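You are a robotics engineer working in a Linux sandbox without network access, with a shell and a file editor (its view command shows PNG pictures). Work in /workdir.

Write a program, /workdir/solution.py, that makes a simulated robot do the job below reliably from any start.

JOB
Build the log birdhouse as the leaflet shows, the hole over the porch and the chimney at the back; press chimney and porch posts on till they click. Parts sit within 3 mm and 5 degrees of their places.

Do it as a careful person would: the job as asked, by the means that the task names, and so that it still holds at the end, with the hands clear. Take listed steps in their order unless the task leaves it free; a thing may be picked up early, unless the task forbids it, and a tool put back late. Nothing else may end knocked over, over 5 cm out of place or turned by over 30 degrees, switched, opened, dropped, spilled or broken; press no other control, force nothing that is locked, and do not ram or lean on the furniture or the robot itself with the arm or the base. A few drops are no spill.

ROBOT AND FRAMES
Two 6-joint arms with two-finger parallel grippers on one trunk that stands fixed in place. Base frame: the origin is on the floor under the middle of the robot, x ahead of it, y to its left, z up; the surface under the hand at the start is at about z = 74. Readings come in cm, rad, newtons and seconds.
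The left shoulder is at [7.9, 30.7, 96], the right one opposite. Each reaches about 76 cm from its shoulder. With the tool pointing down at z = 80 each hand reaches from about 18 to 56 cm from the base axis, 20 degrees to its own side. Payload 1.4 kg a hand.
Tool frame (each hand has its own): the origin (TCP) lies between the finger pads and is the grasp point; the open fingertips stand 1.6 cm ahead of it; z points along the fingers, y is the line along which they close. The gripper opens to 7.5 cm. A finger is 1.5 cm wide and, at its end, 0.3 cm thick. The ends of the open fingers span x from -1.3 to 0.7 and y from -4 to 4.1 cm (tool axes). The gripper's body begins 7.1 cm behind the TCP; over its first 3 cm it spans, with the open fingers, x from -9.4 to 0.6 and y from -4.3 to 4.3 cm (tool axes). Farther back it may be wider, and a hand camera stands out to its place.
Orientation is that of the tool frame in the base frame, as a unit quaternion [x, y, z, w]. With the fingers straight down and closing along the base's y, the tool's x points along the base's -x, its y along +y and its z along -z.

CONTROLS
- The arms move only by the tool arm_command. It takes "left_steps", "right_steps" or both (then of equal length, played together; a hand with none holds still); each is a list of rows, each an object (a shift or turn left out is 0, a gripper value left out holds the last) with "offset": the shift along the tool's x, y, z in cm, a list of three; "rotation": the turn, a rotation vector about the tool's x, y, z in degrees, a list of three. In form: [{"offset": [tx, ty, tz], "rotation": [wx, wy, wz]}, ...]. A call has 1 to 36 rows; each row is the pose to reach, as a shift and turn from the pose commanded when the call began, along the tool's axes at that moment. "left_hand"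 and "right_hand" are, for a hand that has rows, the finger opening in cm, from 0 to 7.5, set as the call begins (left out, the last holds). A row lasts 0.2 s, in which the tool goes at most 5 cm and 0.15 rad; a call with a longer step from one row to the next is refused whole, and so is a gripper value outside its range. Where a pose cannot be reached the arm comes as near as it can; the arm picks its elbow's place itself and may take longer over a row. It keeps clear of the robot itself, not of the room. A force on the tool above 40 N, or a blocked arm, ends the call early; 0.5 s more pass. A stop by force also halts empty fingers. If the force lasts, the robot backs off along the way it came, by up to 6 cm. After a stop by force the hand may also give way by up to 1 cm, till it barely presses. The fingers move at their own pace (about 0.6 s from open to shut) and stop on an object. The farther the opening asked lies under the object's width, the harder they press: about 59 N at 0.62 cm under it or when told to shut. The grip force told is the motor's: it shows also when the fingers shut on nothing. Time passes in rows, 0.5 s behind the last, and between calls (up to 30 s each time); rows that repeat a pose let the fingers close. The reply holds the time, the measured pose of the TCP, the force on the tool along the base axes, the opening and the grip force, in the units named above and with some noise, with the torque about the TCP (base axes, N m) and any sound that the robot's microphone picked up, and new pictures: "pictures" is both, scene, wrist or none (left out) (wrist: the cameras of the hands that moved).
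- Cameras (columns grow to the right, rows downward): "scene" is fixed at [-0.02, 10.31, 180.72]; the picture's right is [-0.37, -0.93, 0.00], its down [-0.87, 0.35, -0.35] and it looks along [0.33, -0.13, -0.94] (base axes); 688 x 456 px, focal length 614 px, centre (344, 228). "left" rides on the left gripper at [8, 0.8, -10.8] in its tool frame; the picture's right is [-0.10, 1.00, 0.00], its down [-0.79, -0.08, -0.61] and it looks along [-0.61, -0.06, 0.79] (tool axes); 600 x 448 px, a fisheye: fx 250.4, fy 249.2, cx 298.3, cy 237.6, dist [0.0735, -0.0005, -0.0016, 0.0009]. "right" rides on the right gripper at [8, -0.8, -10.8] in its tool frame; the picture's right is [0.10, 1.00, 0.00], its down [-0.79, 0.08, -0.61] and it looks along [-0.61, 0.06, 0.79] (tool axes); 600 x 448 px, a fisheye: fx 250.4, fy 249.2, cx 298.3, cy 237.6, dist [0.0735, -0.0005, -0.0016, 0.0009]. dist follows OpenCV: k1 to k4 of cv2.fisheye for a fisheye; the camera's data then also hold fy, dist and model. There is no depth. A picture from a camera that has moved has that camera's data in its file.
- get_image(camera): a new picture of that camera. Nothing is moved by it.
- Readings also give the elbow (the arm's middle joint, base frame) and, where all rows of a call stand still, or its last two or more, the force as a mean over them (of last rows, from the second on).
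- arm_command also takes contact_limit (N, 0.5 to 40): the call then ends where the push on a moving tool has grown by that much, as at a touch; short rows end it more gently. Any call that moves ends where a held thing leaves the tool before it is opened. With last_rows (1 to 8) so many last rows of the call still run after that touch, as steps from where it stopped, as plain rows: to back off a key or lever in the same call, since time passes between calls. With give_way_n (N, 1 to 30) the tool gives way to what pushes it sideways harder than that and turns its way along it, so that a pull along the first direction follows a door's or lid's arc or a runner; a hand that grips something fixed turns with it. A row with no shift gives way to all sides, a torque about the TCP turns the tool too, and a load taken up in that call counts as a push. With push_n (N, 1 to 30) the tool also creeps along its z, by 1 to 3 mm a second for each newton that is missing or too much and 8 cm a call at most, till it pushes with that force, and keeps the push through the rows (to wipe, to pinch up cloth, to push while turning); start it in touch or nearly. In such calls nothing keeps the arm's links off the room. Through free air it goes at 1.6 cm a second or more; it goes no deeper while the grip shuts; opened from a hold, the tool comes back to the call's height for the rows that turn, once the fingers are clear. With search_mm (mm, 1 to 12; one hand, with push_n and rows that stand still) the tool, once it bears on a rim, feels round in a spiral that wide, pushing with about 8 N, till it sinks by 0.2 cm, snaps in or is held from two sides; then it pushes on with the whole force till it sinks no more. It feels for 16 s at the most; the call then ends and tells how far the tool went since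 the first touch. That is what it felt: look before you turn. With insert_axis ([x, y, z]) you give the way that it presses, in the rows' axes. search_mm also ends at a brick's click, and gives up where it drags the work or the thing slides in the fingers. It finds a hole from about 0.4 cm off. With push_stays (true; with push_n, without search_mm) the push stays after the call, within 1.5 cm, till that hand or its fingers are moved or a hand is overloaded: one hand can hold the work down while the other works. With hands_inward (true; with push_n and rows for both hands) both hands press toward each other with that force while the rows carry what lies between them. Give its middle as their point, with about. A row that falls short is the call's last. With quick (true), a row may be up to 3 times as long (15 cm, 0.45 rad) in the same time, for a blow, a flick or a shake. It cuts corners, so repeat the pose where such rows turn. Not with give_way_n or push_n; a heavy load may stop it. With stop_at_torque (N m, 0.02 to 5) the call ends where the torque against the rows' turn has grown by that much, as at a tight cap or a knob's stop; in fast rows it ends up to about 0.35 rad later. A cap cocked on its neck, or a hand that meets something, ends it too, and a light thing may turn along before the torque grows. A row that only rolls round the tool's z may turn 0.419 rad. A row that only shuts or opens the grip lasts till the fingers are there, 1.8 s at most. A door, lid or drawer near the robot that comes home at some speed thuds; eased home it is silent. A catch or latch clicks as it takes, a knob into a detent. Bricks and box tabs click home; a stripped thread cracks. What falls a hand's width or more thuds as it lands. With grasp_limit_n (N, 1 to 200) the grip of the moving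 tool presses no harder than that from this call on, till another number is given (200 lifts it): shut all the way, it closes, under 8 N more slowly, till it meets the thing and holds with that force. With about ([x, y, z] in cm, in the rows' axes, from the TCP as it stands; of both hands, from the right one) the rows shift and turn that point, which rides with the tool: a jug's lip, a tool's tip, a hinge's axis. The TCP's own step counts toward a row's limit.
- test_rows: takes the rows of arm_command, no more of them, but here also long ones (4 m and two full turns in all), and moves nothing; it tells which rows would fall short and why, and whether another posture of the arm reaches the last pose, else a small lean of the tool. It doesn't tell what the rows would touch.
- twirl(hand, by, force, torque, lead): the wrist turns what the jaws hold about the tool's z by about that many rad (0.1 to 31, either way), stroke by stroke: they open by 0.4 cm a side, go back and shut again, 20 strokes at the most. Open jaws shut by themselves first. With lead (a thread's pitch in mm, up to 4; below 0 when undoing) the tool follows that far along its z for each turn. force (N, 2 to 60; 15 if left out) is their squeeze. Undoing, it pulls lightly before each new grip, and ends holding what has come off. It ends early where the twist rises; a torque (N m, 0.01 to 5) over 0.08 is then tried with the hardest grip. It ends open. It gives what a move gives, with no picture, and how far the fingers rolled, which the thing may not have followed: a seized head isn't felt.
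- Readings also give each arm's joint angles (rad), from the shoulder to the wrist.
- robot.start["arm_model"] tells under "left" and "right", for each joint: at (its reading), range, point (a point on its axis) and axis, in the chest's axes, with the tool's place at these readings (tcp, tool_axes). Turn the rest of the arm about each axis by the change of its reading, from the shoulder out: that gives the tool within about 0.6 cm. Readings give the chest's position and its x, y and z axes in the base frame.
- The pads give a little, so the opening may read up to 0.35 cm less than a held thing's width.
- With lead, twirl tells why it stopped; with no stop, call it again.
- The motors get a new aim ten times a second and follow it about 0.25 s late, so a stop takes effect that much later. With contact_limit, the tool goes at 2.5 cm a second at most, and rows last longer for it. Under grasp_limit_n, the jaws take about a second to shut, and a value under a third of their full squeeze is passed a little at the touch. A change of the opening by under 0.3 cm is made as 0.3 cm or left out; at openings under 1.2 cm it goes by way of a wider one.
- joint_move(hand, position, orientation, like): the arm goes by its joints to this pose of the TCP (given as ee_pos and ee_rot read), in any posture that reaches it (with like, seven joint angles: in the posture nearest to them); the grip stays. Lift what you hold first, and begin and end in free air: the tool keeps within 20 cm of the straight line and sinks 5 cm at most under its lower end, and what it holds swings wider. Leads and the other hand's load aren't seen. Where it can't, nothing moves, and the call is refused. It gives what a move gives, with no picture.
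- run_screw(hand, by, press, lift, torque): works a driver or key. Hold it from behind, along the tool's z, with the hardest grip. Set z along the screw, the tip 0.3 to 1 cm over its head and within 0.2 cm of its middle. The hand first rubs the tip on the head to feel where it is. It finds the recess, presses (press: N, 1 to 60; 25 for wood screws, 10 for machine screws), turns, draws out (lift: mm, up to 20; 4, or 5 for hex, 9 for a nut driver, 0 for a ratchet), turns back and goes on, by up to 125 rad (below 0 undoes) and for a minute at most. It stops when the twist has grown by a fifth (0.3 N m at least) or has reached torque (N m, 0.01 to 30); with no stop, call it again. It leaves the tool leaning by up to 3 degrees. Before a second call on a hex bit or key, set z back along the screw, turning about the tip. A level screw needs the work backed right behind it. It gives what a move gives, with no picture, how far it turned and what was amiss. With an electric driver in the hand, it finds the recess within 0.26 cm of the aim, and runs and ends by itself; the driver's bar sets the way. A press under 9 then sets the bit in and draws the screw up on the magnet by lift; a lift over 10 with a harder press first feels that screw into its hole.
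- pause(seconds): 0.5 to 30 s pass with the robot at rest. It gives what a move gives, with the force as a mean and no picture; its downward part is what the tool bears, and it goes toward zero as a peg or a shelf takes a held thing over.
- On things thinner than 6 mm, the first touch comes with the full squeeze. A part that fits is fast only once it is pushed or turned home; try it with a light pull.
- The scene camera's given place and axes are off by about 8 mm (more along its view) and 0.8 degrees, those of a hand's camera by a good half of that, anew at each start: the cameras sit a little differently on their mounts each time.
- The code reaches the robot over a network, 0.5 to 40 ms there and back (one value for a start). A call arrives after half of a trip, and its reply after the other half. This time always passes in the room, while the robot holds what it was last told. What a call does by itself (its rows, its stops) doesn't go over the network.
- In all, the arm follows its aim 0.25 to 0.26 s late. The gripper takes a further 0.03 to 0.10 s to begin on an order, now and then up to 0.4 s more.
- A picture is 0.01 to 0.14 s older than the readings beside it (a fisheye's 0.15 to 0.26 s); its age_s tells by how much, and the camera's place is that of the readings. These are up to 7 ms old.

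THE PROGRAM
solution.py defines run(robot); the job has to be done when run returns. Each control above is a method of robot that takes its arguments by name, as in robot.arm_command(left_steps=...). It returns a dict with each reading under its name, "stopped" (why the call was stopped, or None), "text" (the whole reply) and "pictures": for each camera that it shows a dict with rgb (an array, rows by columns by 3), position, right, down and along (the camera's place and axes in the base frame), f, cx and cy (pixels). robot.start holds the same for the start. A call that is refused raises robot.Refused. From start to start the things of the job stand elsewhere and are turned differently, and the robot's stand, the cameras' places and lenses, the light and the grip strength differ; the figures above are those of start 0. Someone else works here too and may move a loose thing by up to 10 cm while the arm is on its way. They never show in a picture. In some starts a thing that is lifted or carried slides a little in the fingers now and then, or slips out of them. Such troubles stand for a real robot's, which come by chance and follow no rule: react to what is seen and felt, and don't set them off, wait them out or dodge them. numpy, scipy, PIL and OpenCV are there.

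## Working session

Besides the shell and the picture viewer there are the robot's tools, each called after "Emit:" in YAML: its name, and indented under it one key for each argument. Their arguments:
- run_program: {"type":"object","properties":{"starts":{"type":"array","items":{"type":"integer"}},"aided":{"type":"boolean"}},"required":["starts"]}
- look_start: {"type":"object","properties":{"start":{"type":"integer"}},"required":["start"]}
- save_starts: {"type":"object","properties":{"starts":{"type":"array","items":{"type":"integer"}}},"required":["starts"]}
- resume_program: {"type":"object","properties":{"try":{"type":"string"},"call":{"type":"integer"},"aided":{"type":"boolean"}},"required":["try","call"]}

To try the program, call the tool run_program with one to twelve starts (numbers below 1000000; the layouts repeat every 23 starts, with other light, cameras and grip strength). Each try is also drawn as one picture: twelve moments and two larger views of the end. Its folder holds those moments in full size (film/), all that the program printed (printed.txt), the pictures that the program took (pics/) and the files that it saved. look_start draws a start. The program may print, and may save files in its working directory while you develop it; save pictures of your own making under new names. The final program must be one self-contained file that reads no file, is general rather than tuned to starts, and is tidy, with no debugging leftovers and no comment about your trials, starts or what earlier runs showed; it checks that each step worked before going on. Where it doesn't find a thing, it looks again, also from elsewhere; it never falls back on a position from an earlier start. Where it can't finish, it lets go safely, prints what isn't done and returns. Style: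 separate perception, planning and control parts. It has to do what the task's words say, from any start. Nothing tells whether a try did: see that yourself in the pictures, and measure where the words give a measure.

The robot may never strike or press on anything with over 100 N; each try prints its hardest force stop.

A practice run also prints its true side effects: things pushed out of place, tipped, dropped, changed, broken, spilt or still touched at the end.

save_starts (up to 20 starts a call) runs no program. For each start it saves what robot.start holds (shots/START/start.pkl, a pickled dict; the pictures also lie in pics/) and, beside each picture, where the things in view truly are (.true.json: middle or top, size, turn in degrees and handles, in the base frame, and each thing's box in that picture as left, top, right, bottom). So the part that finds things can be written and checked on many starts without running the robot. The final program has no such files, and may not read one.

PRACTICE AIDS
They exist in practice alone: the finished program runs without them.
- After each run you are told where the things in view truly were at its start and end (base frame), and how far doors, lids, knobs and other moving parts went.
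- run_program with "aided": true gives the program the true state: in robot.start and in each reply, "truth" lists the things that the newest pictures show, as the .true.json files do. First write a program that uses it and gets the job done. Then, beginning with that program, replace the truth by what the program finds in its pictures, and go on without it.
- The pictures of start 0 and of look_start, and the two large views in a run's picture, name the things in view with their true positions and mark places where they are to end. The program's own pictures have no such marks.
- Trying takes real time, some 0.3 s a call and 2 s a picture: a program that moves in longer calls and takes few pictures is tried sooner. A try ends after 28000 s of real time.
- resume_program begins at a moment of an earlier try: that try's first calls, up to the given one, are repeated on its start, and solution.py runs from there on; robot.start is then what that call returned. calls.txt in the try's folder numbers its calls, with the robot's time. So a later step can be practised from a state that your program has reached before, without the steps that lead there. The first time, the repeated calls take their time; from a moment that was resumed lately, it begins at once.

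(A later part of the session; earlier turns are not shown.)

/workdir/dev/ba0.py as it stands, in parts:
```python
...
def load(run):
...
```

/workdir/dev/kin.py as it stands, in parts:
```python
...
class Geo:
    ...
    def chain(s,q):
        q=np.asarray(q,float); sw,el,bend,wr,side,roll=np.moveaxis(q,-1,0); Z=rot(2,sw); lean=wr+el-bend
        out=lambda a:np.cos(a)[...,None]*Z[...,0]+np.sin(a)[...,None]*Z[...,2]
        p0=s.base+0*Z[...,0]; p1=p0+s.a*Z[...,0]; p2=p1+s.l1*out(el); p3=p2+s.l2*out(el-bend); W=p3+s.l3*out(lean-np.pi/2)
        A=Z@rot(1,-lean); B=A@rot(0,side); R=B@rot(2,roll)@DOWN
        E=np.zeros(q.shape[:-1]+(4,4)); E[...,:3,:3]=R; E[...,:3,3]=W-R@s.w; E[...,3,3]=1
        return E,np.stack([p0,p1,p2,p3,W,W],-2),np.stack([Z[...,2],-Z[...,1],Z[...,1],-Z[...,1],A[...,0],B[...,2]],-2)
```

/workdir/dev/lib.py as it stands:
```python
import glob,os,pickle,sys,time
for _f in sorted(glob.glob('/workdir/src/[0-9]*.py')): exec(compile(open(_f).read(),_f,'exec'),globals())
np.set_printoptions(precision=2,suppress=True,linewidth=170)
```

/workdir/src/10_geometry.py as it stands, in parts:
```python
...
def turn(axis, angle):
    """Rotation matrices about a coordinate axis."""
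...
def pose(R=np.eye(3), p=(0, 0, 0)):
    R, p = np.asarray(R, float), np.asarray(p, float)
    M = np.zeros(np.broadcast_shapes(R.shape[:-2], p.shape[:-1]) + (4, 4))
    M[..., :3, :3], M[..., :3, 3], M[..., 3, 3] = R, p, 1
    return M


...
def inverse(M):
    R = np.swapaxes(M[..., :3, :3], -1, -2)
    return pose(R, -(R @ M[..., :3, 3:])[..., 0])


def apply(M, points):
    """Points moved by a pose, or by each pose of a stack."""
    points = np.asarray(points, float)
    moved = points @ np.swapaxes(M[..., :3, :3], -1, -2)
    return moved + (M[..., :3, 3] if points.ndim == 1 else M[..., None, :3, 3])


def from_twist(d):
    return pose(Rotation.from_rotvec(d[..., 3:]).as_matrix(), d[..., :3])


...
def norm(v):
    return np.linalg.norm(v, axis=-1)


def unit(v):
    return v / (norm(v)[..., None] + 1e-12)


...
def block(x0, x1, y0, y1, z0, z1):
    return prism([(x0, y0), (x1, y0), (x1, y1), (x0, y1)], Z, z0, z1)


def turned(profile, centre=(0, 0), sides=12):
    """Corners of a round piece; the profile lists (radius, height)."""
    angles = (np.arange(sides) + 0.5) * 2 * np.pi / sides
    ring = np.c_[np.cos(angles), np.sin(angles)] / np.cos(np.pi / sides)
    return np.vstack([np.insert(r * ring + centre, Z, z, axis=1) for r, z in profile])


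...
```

```bash
cd /workdir/dev; cat > /tmp/a.py <<'E'
import sys; sys.path.insert(0,'/workdir/dev')
from ba0 import *
np.set_printoptions(precision=1,suppress=True,linewidth=170)
for run in('009_start2','009_start7'):
    d=pickle.load(open(f'/workdir/runs/{run}/data.pkl','rb')); K=Geo(d['start'],'left'); L=d['log']
    for x in L:
        x['q']=np.array(x['J'])[[0,1,3,4,5,6]]*[-1,-1,1,-1,1,1]+[0,np.pi/2,-.24,1.3308,-np.pi/2,0]; x['e']=(x['q']-x['Q'][-1])*1000; C=K.chain(x['Q'][-1])[0]; x['p']=(x['P'][:3,3]-C[:3,3])*10
    tags=list(dict.fromkeys(x['tag'] for x in L))
    for t in tags:
        X=[x for x in L if x['tag']==t]
        if t[0]=='j':
            j=int(t[1]); print(t,np.round([(x['q'][j]-X[0]['Q'][-1][j])*1000+2 for x in X]).astype(int))
        else: print('%-12s'%t,'e',np.mean([x['e'] for x in X],0),np.std([x['e'] for x in X],0),'p',np.mean([x['p'] for x in X],0),np.std([x['p'] for x in X],0))
print(np.array(list(range(1,9))+list(range(7,-5,-1)))*2)
E
python3 /tmp/a.py
```

```text
up           e [ 2.   0.4  6.3  5.1 -2.7 -0.7] [2.  2.4 3.4 2.7 0.  0.9] p [-0.   0.6 -1.4] [0.7 0.5 0.7]
dn6          e [ 1.   1.3  0.1 -1.1 -2.7 -0.8] [0.9 2.5 3.6 2.1 0.  0.9] p [-0.1  0.3  0.7] [0.5 0.5 0.4]
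dn14         e [ 0.9 -1.1 -1.1 -1.3 -2.7 -0.1] [0.9 1.3 3.5 2.9 0.  0. ] p [0.1 0.1 0.3] [0.2 0.3 0.4]
move         e [-0.8 -0.3  7.9  7.6  1.2 -0.3] [1.8 3.1 5.4 4.7 3.6 4. ] p [-0.3  0.3 -1.9] [0.7 0.8 1.1]
dith0.012_12 e [ 0.1  0.4  4.3  3.5  0.8 -0.7] [1.  1.5 2.2 1.5 1.9 2.1] p [-0.   0.5 -0.7] [0.5 0.3 0.5]
then0        e [0.2 1.1 6.9 4.9 1.4 0.2] [1.3 1.8 4.6 4.1 1.8 1.9] p [-0.2  0.7 -1.1] [0.6 0.6 1. ]
then1        e [-0.5  1.5  6.7  4.8  1.5  0.3] [1.  1.2 4.5 4.5 1.8 1.9] p [-0.5  0.6 -1. ] [0.5 0.4 1. ]
then2        e [-0.   1.   5.3  4.6  1.4  0.3] [1.1 2.2 5.  5.3 1.8 2.1] p [-0.3  0.5 -0.8] [0.4 0.5 1.2]
dith0.008_12 e [ 0.1 -0.6  7.1  6.8  1.2  0. ] [1.5 1.6 2.7 2.1 1.7 2.3] p [-0.2  0.5 -1.7] [0.6 0.5 0.4]
dith0.012_20 e [-0.5  0.7 14.2 13.6  1.5  0.4] [1.1 3.  3.7 2.4 1.7 1.2] p [-0.5  0.7 -3.1] [0.4 0.3 0.3]
j0 [ 3  5  6  8 10 12 12 15 13 10 10  8  6  3  5  3 -1 -2 -4 -8]
j1 [ 2  3  7  5  7  7  7 14 14 14 10 10 10 10  9  3  2  0  0  0]
j2 [26 19 22 22 29 29 33 31 31 22 22 15 10 10 10 17 15 15  8 -1]
j3 [20 20 18 18 18 18 24 24 24 25 27 27 24 25 25 15 15 15 15 15]
j4 [ 0  0  0  5  5 10 10 10 10 10 10 10 10  3  3  3  5  5 -5 -4]
j5 [-5  4  4  4  4  8  8  9  9  9  9  9  9  2  2  2  2 -3 -6 -6]
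up           e [-0.5 -2.   0.8  0.9 -3.  -1. ] [1.5 2.1 3.  2.6 0.4 1. ] p [-0.5 -0.5 -0.9] [0.6 0.3 0.7]
dn6          e [-0.5  1.  -2.6 -5.1 -2.8 -0.9] [1.  1.9 2.1 1.5 0.  0.9] p [-0.7 -0.1  1. ] [0.1 0.3 0.4]
dn14         e [-0.5  0.  -3.9 -6.5 -3.1 -0.2] [1.  1.4 2.5 1.4 0.4 0. ] p [-0.9 -0.2  1.2] [0.1 0.4 0.2]
move         e [-0.9  0.7  8.2  7.5 -0.9 -1. ] [1.1 3.5 6.1 5.4 2.6 4. ] p [-0.7 -0.1 -1.7] [0.6 0.5 0.9]
dith0.012_12 e [-1.6  0.5  3.7  4.   0.4  1.2] [0.7 1.8 4.3 2.3 1.3 1. ] p [-0.6 -0.4 -0.6] [0.3 0.4 0.5]
then0        e [-1.4  2.4  8.2  5.2  0.1  1.1] [1.2 1.9 5.4 4.8 2.  1. ] p [-1.1  0.2 -1. ] [0.3 0.5 0.8]
then1        e [-1.4  2.9  7.4  4.4  0.1  1.1] [1.4 1.8 5.6 5.2 2.1 0.9] p [-1.1  0.2 -0.7] [0.4 0.4 0.9]
then2        e [-1.1  3.3  7.8  4.6  0.2  1. ] [1.  2.5 5.1 4.5 1.9 1. ] p [-1.2  0.4 -0.9] [0.4 0.4 1. ]
dith0.008_12 e [-2.2  1.3  8.6  6.3  0.5  1.4] [0.8 2.3 5.2 4.5 2.3 0.8] p [-1.2 -0.1 -1.7] [0.5 0.3 0.7]
dith0.012_20 e [-1.2  2.8 13.3 11.1 -0.5  0.1] [1.  1.8 3.9 3.3 2.  1.1] p [-1.1  0.3 -2.3] [0.4 0.3 0.6]
j0 [ -1   1   1   5   6   8  10  12  12  12   8   6   5   3  -1  -2  -4  -4  -8 -11]
j1 [ 3  3  5  5 14 14 14 14 14 16 16 12 12 10  9  2  2  3  2  2]
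j2 [17 20 27 27 26 22 26 31 26 24 20 13 10 22 17 15 10  8  8  5]
j3 [ 9  9  9 17 17 17 26 26 30 26 26 26 24 26 26 26 12 12 12 12]
j4 [ 2  2  2  7  7  7  7 12 12 12 12 12 12  7  5  7 -4 -4 -4 -4]
j5 [ 1  1  1  1  6  6  6 15 15 13 13  9  9  9  9  2  2 -5 -5 -5]
[ 2  4  6  8 10 12 14 16 14 12 10  8  6  4  2  0 -2 -4 -6 -8]
```

```bash
cd /workdir/src
cat > 30_robot.py <<'E'
# =============================================================================
# The robot: kinematics, its errors, and the hand's outline
# =============================================================================

SIDES = ("left", "right")
POINTING_DOWN = np.diag([-1.0, 1.0, -1.0])
WIDEST = 7.5


def aim(place, yaw=0.0, pitch=0.0, lean=0.0):
    """Tool pose, angles in degrees. The camera looks toward yaw; pitch lowers it."""
    return pose(turn(Z, yaw * DEG) @ turn(X, lean * DEG) @ turn(Y, -pitch * DEG) @ POINTING_DOWN, place)


def read_pose(reply, side):
    return pose(Rotation.from_quat(reply[side + "_ee_rot"]).as_matrix(), reply[side + "_ee_pos"])


class ArmModel:
    """Closed-form kinematics of one arm, and how its true pose differs from the readings.

    Joints: swing, shoulder, elbow, wrist lean, side lean, roll. The errors are
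    joint offsets, the camera's mount, the base's place and tilt, and the
    joints' sag per N m; calibration fills them in.
    """

    OFFSETS, MOUNT, BASE, TILT, SAG = slice(0, 6), slice(6, 12), slice(12, 15), slice(15, 17), slice(17, 21)
    EXPECTED = np.r_[np.zeros(15), 0.0, 0.0, 0.0, 0.0, 0.0, 0.0] * DEG
    SPREAD = np.r_[[2 * DEG] * 6, 0.25, 0.25, 0.5, [0.4 * DEG] * 3, [0.5] * 3, [0.8 * DEG] * 2,
                   np.array([0.1, 0.1, 0.5, 0.5]) * DEG]
    MASSES = np.array([1.0, 1.0, 0.6, 0.7])

    def __init__(self, start, side):
        data, joints = start["arm_model"][side], [0, 1, 3, 4, 5, 6]
        chest = np.array(start["chest position"], float)
        points, axes = np.array(data["point"])[joints] + chest, np.array(data["axis"])[joints]
        tool = pose(Rotation.from_matrix(np.array(data["tool_axes"]).T).as_matrix(), data["tcp"] + chest)
        wrist = points[4] + axes[4] * ((points[5] - points[4]) @ axes[4])
        self.side, self.outward = side, 1 if side == "left" else -1
        self.base = np.r_[points[0, :2], points[1, 2]]
        self.links = np.r_[norm(points[1, :2] - points[0, :2]), norm(np.diff([*points[1:4], wrist], axis=0))]
        self.wrist = apply(inverse(tool), wrist)
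        angles = self.solve(tool)[0]
        sense = np.sign((self.chain(angles)[2] * axes).sum(1))
        travel = np.array(data["range"])[joints] - np.array(data["at"])[joints, None]
        self.lowest, self.highest = np.sort(angles[:, None] + sense[:, None] * travel, axis=1).T
        self.errors = self.EXPECTED.copy()
        self.given_mount = inverse(read_pose(start, side)) @ camera_pose(start["pictures"][side])

    def solve(self, tools):
        """Joint angles of tool poses, and how many cm the arm could still stretch."""
        offset, upper, fore, last = self.links
        R = tools[..., :3, :3]
        wrist = tools[..., :3, 3] + R @ self.wrist - self.base
        swing = np.arctan2(wrist[..., 1], wrist[..., 0])
        local = turn(Z, -swing) @ R @ POINTING_DOWN
        side = np.arcsin(np.clip(-local[..., 1, 2], -1, 1))
        lean = np.arctan2(-local[..., 0, 2], local[..., 2, 2])
        roll = np.arctan2(local[..., 1, 0], local[..., 1, 1])
        out, up = norm(wrist[..., :2]) - offset - last * np.sin(lean), wrist[..., 2] + last * np.cos(lean)
        span = np.hypot(out, up)
        bend = np.arccos(np.clip((span ** 2 - upper ** 2 - fore ** 2) / (2 * upper * fore), -1, 1))
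        rise = np.arctan2(up, out) + np.arctan2(fore * np.sin(bend), upper + fore * np.cos(bend))
        return np.stack([swing, rise, bend, lean - rise + bend, side, roll], -1), upper + fore - span

    def chain(self, angles):
        """Tool poses, and a point on and the direction of each joint's axis."""
        swing, rise, bend, tip, side, roll = np.moveaxis(np.asarray(angles, float), -1, 0)
        plane, lean = turn(Z, swing), tip + rise - bend
        points = [self.base + 0 * plane[..., X]]
        for length, slope in zip(self.links, (0 * rise, rise, rise - bend, lean - np.pi / 2)):
            step = np.cos(slope)[..., None] * plane[..., X] + np.sin(slope)[..., None] * plane[..., Z]
            points.append(points[-1] + length * step)
        leaned = plane @ turn(Y, -lean)
        R = leaned @ turn(X, side) @ turn(Z, roll) @ POINTING_DOWN
        axes = [plane[..., Z], -plane[..., Y], plane[..., Y], -plane[..., Y], leaned[..., X], -R[..., Z]]
        return pose(R, points[-1] - R @ self.wrist), np.stack(points + points[-1:], -2), np.stack(axes, -2)

    def _deflection(self, angles, errors):
        tools, points, axes = self.chain(angles)
        centres = np.stack([points[..., 1:3, :].mean(-2), points[..., 2:4, :].mean(-2), points[..., 4, :],
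                            apply(tools, np.array([self.wrist[0], 0, -10.0]))], -2)
        levers = centres[..., None, :, :] - points[..., 1:5, None, :]
        torques = (np.cross(levers, (0, 0, -0.0981)) * axes[..., 1:5, None, :]).sum(-1)
        deflection = np.zeros_like(angles) + errors[self.OFFSETS]
        deflection[..., 1:5] += (torques * np.triu(np.tile(self.MASSES, (4, 1)))).sum(-1) * errors[self.SAG]
        return deflection

    def _stand(self, errors):
        tilt = from_twist(np.r_[errors[self.BASE], errors[self.TILT], 0])
        return pose(p=self.base) @ tilt @ pose(p=-self.base)

    def true_pose(self, read, errors=None):
        errors = self.errors if errors is None else errors
        angles = self.solve(read)[0]
        return self._stand(errors) @ self.chain(angles + self._deflection(angles, errors))[0]

    def angles_for(self, tools):
        """Joint angles to command for true tool poses, and the room left to their limits in rad."""
        true, stretch = self.solve(inverse(self._stand(self.errors)) @ tools)
        angles = true - self._deflection(true - self.errors[self.OFFSETS], self.errors)
        room = np.minimum(angles - self.lowest, self.highest - angles).min(-1)
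        return angles, np.minimum(room, (stretch - 0.3) / 8)

    def mount_error(self, errors=None):
        return from_twist((self.errors if errors is None else errors)[self.MOUNT])

    def mount(self):
        return self.given_mount @ self.mount_error()


def camera_pose(picture):
    axes = np.array([picture["right"], picture["down"], picture["along"]]).T
    return pose(Rotation.from_matrix(axes).as_matrix(), picture["position"])


# Finger outlines as (x, distance outward from the pad, z) in the tool frame.
FINGER_BACK = np.array([(0.57, 0.24, 1.6), (0.585, 0.755, -1.31), (0.61, 2.27, -5.0), (0.62, 2.35, -7.1)])
FINGER_SLANT = np.array([(-0.37, 0.0, 1.6), (-2.32, 0.035, -0.6), (-6.38, 0.35, -5.0), (-8.3, 0.5, -7.1)])
FINGER_END = np.array([(0.57, 0.0, 1.41), (0.57, 0.24, 1.41)])
PALM = block(-9.4, 0.7, -4.4, 4.4, -10.1, -6.3)


def finger_section(z):
    """Near x, far x and thickness of a finger at a depth z."""
    def along(outline, column):
        return np.interp(-z, -outline[:, Z], outline[:, column])
    return along(FINGER_BACK, X), along(FINGER_SLANT, X), along(FINGER_BACK, Y)


def on_fingers(points, opening):
    """Points of one finger, put on both."""
    points = np.array(points, float) + (0, opening / 2, 0)
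    return points, points * (1, -1, 1)


def hand_pieces(opening):
    """Convex pieces of the hand as its own camera sees it."""
    pieces = [PALM, turned([(3.4, -18), (3.4, -10)], (-4.4, 0))]
    for depths in zip(FINGER_BACK[:-1, Z], FINGER_BACK[1:, Z]):
        sections = [(z, *finger_section(z)) for z in depths]
        corners = [(x, out, z) for z, near, far, thick in sections for x in (near, far) for out in (0, thick)]
        pieces += on_fingers(corners, opening)
    return pieces


def finger_edges(opening):
    """Sample points and directions of the finger edges that stand out against the room."""
    lines = [(*FINGER_BACK[0:2], 8), (*FINGER_BACK[1:3], 12), (*FINGER_SLANT[0:2], 6), (*FINGER_END, 2),
             (FINGER_SLANT[1], FINGER_SLANT[1:3].mean(0), 7)]
    points = np.vstack([a + np.outer((np.arange(n) + 0.7) / (n + 0.4), b - a) for a, b, n in lines])
    tangents = np.vstack([np.tile(unit(b - a), (n, 1)) for a, b, n in lines])
    return np.vstack(on_fingers(points, opening)), np.vstack(on_fingers(tangents, 0))


def hand_balls(opening, camera):
    """Balls (x, y, z, radius) that fill the hand; camera is its pose in the tool frame."""
    balls, z = [], 1.48
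    while z > -6.5:
        near, far, thick = finger_section(z)
        radius, step = thick / 2, max(0.4, 0.6 * thick)
        for x in np.linspace(near - radius, far + radius, int((near - far) / step) + 1):
            balls += [(*centre, radius) for centre in on_fingers((x, radius, z), opening)]
        z -= step
    balls += [(x, y, -7.6, 1.0) for x in np.linspace(-8.5, -0.3, 8) for y in np.linspace(-3.5, 3.5, 7)]
    balls += [(x, y, -9.6, 1.8) for x in np.linspace(-7.8, -1.0, 4) for y in (-2.7, 0, 2.7)]
    balls += [(-4.4, 0, z, radius) for z, radius in ((-12.5, 4.0), (-15, 4.2), (-17.5, 4.5))]
    balls += [(x, camera[Y, 3], -11.5, 1.1) for x in (1.5, 3, 4.5, 6)]
    balls += [(*apply(camera, np.array([0, 0, depth])), 2.0) for depth in (-0.8, -2.2)]
    return np.array(balls)


E
cat > /tmp/a.py <<'E'
import sys; sys.path.insert(0,'/workdir/dev')
from lib import *
ims=[]
for k in (0,1,3,5,8,10,12,14,17,19,21,22):
    st=pickle.load(open(f'/workdir/shots/{k}/start.pkl','rb')); h='left' if k%2 else 'right'
    rgb=st['pictures'][h]['rgb']; L=np.log(cv2.GaussianBlur(rgb.astype(np.float32),(0,0),.8)+12)
    a=L[...,0]-L[...,2]; b=L[...,1]-(L[...,0]+L[...,2])/2; l=L.mean(2)
    m=np.zeros(a.shape,bool); m[60:220,130:470]=1; m&=a<np.percentile(a[m],50)
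    a-=np.median(a[m]); b-=np.median(b[m]); l-=np.median(l[m])
    warm=np.clip((a-.2)/.15,0,1); green=np.clip((b-.1)/.1,0,1); br=np.clip((l-.3)/.15,0,1)
    ims.append(np.hstack([rgb[:320,40:560,::-1],(np.dstack([br,green,warm])[:320,40:560]*255).astype(np.uint8)]))
cv2.imwrite('/tmp/m1.png',cv2.resize(np.vstack([np.hstack(ims[i:i+2]) for i in range(0,12,2)]),None,fx=.85,fy=.85,interpolation=cv2.INTER_AREA))
A=ArmModel(st,'left'); A.errors=np.random.default_rng(0).normal(size=21)*A.SPREAD; G=aim((40,10,85),-30,20,10); q,room=A.angles_for(G); print(room,gap(A.true_pose(A.chain(q)[0]),G),A.lowest,A.highest,A.links,A.wrist,len(hand_balls(3,A.mount())))
E
python3 /tmp/a.py
```

```text
0.9713320690680978 (np.float64(0.0009514631440564081), np.float64(2.5097617947205074e-05)) [-3.02 -0.49 -0.2  -0.2  -1.54 -2.06] [2.58 3.11 2.81 2.87 1.54 2.06] [ 2.   26.4  25.22  7.4 ] [ -4.4   -0.   -16.62] 253
```

View /tmp/m1.png

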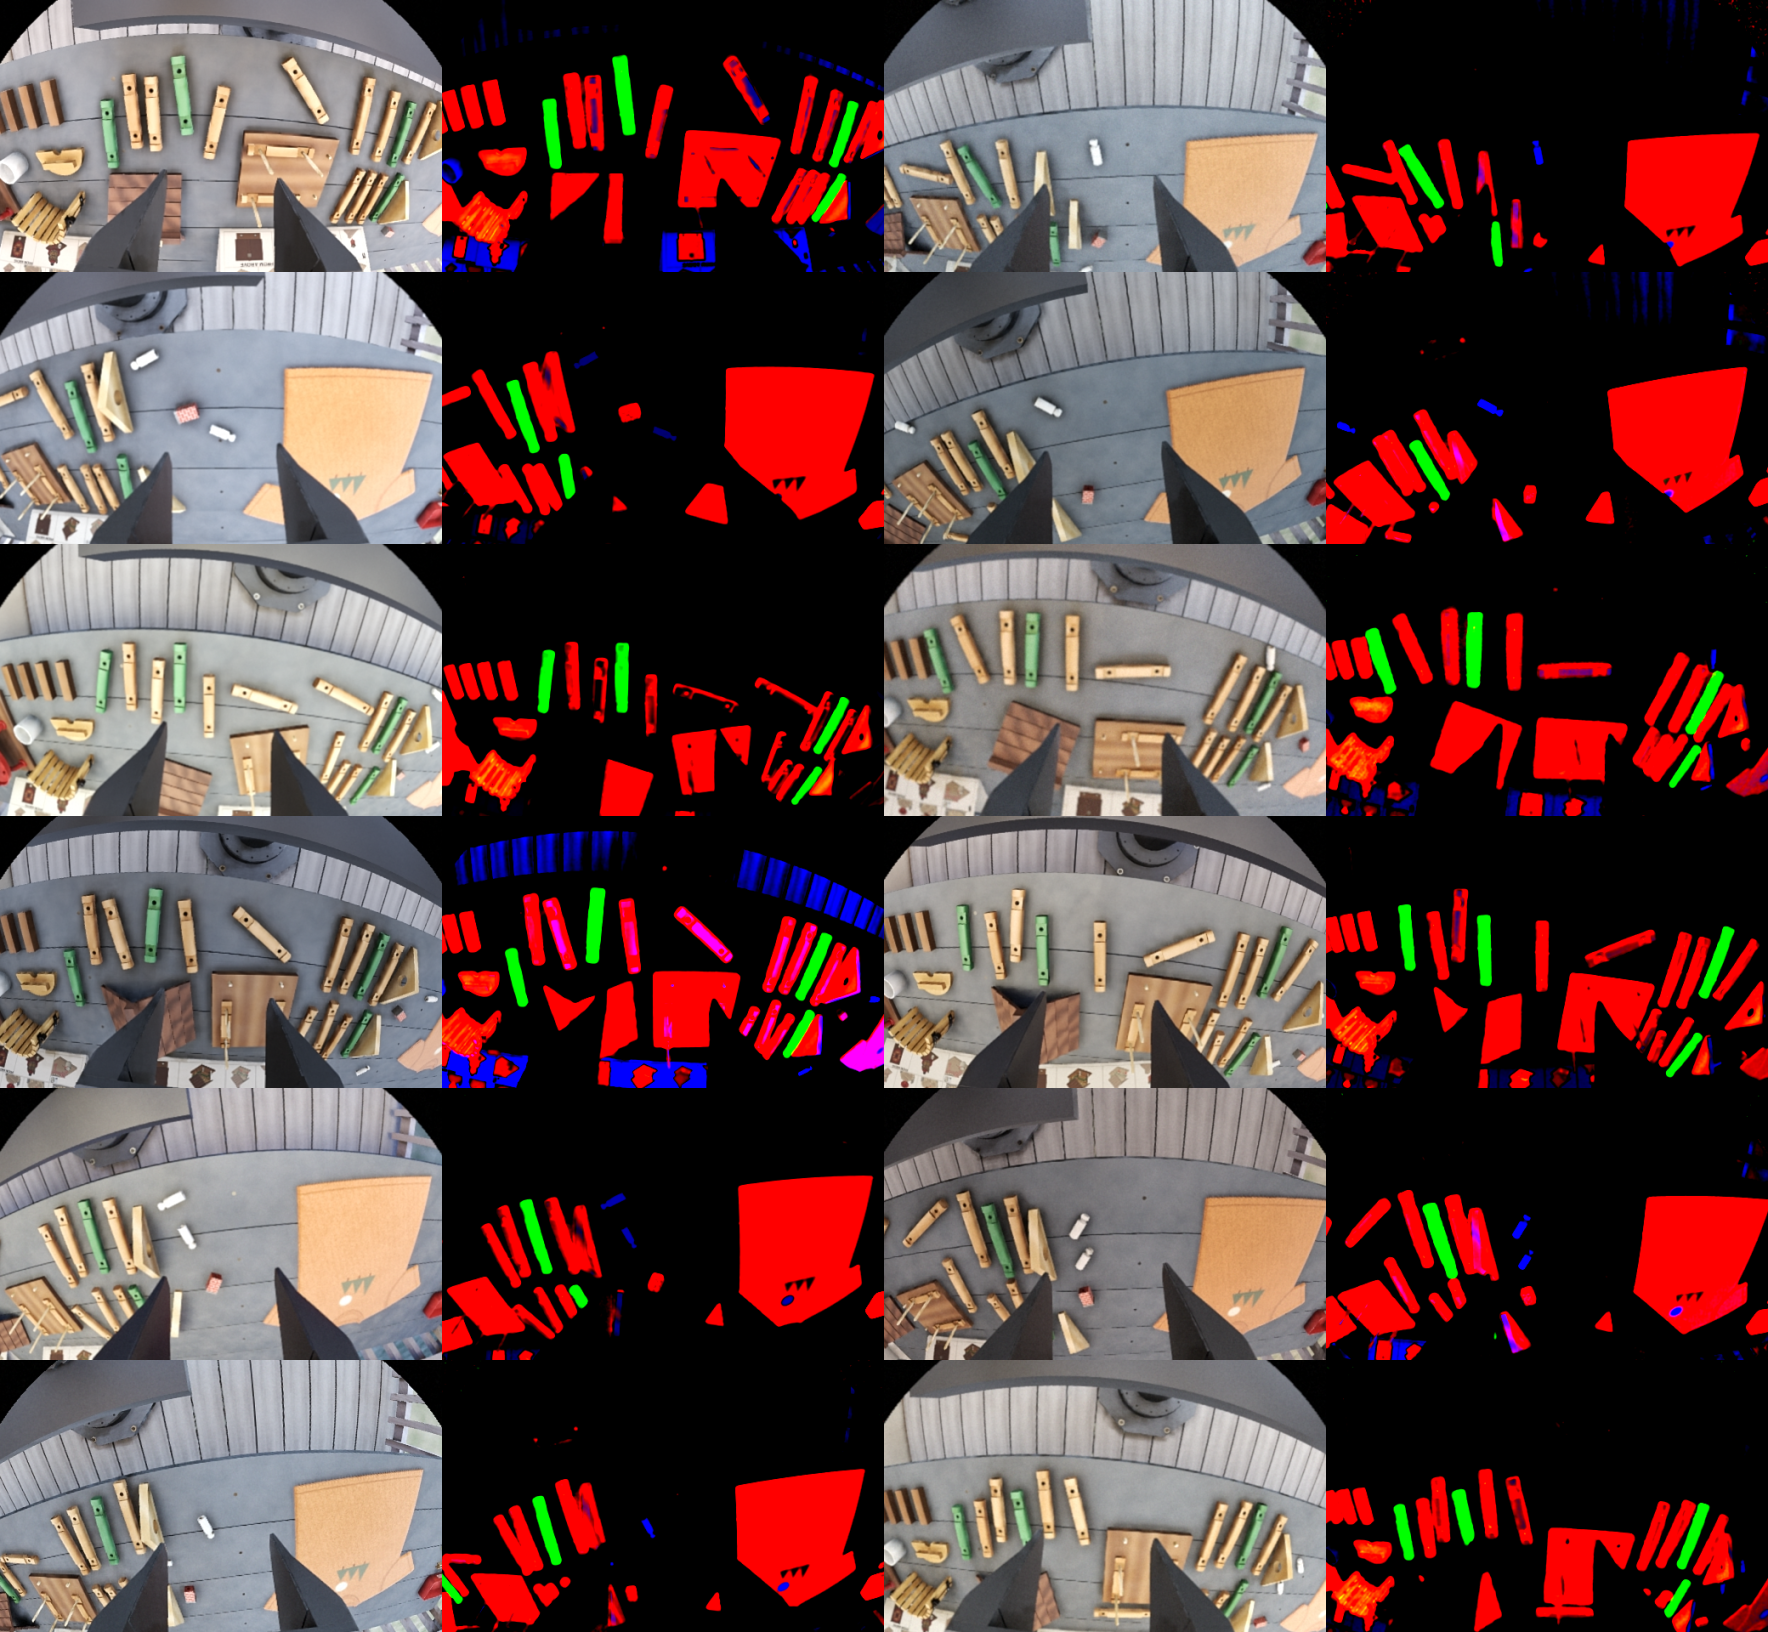

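```bash
cd /workdir/src
cat > /tmp/a.py <<'E'
import sys; sys.path.insert(0,'/workdir/dev')
from lib import *
ims=[]
for k in (0,1,3,10,12,17,4,6):
    st=pickle.load(open(f'/workdir/shots/{k}/start.pkl','rb')); h='left' if k%2 else 'right'
    rgb=st['pictures'][h]['rgb']; v=cv2.GaussianBlur(rgb.astype(np.float32),(0,0),.8); L=np.log(v+15)-.6*np.log(268-v)
    F=np.dstack([L[...,0]-L[...,2],L[...,1]-(L[...,0]+L[...,2])/2,L.mean(2)])
    m0=np.zeros(F.shape[:2],bool); m0[100:220,130:470]=1; m=m0&(F[...,0]<np.percentile(F[m0,0],50))
    ref=np.median(F[m],0); D=F-ref
    ok=((np.abs(D)<[.22,.08,.5]).all(2)).astype(np.float32); bl=lambda a:cv2.resize(cv2.GaussianBlur(cv2.resize(a,None,fx=.25,fy=.25,interpolation=cv2.INTER_AREA),(0,0),6),(600,448))
    D=D-bl(D*ok[...,None])/(bl(ok)[...,None]+.02)
    a,b,l=np.moveaxis(D,2,0)
    warm=np.clip((a-.18)/.2,0,1); green=np.clip((b-.12)/.12,0,1); br=np.clip((l-.25)/.3,0,1)
    ims.append(np.hstack([rgb[:320,40:560,::-1],(np.dstack([br,green,warm])[:320,40:560]*255).astype(np.uint8)]))
cv2.imwrite('/tmp/m1.png',cv2.resize(np.vstack([np.hstack(ims[i:i+2]) for i in range(0,8,2)]),None,fx=.75,fy=.75,interpolation=cv2.INTER_AREA))
E
python3 /tmp/a.py
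```

```text
(no output)
```

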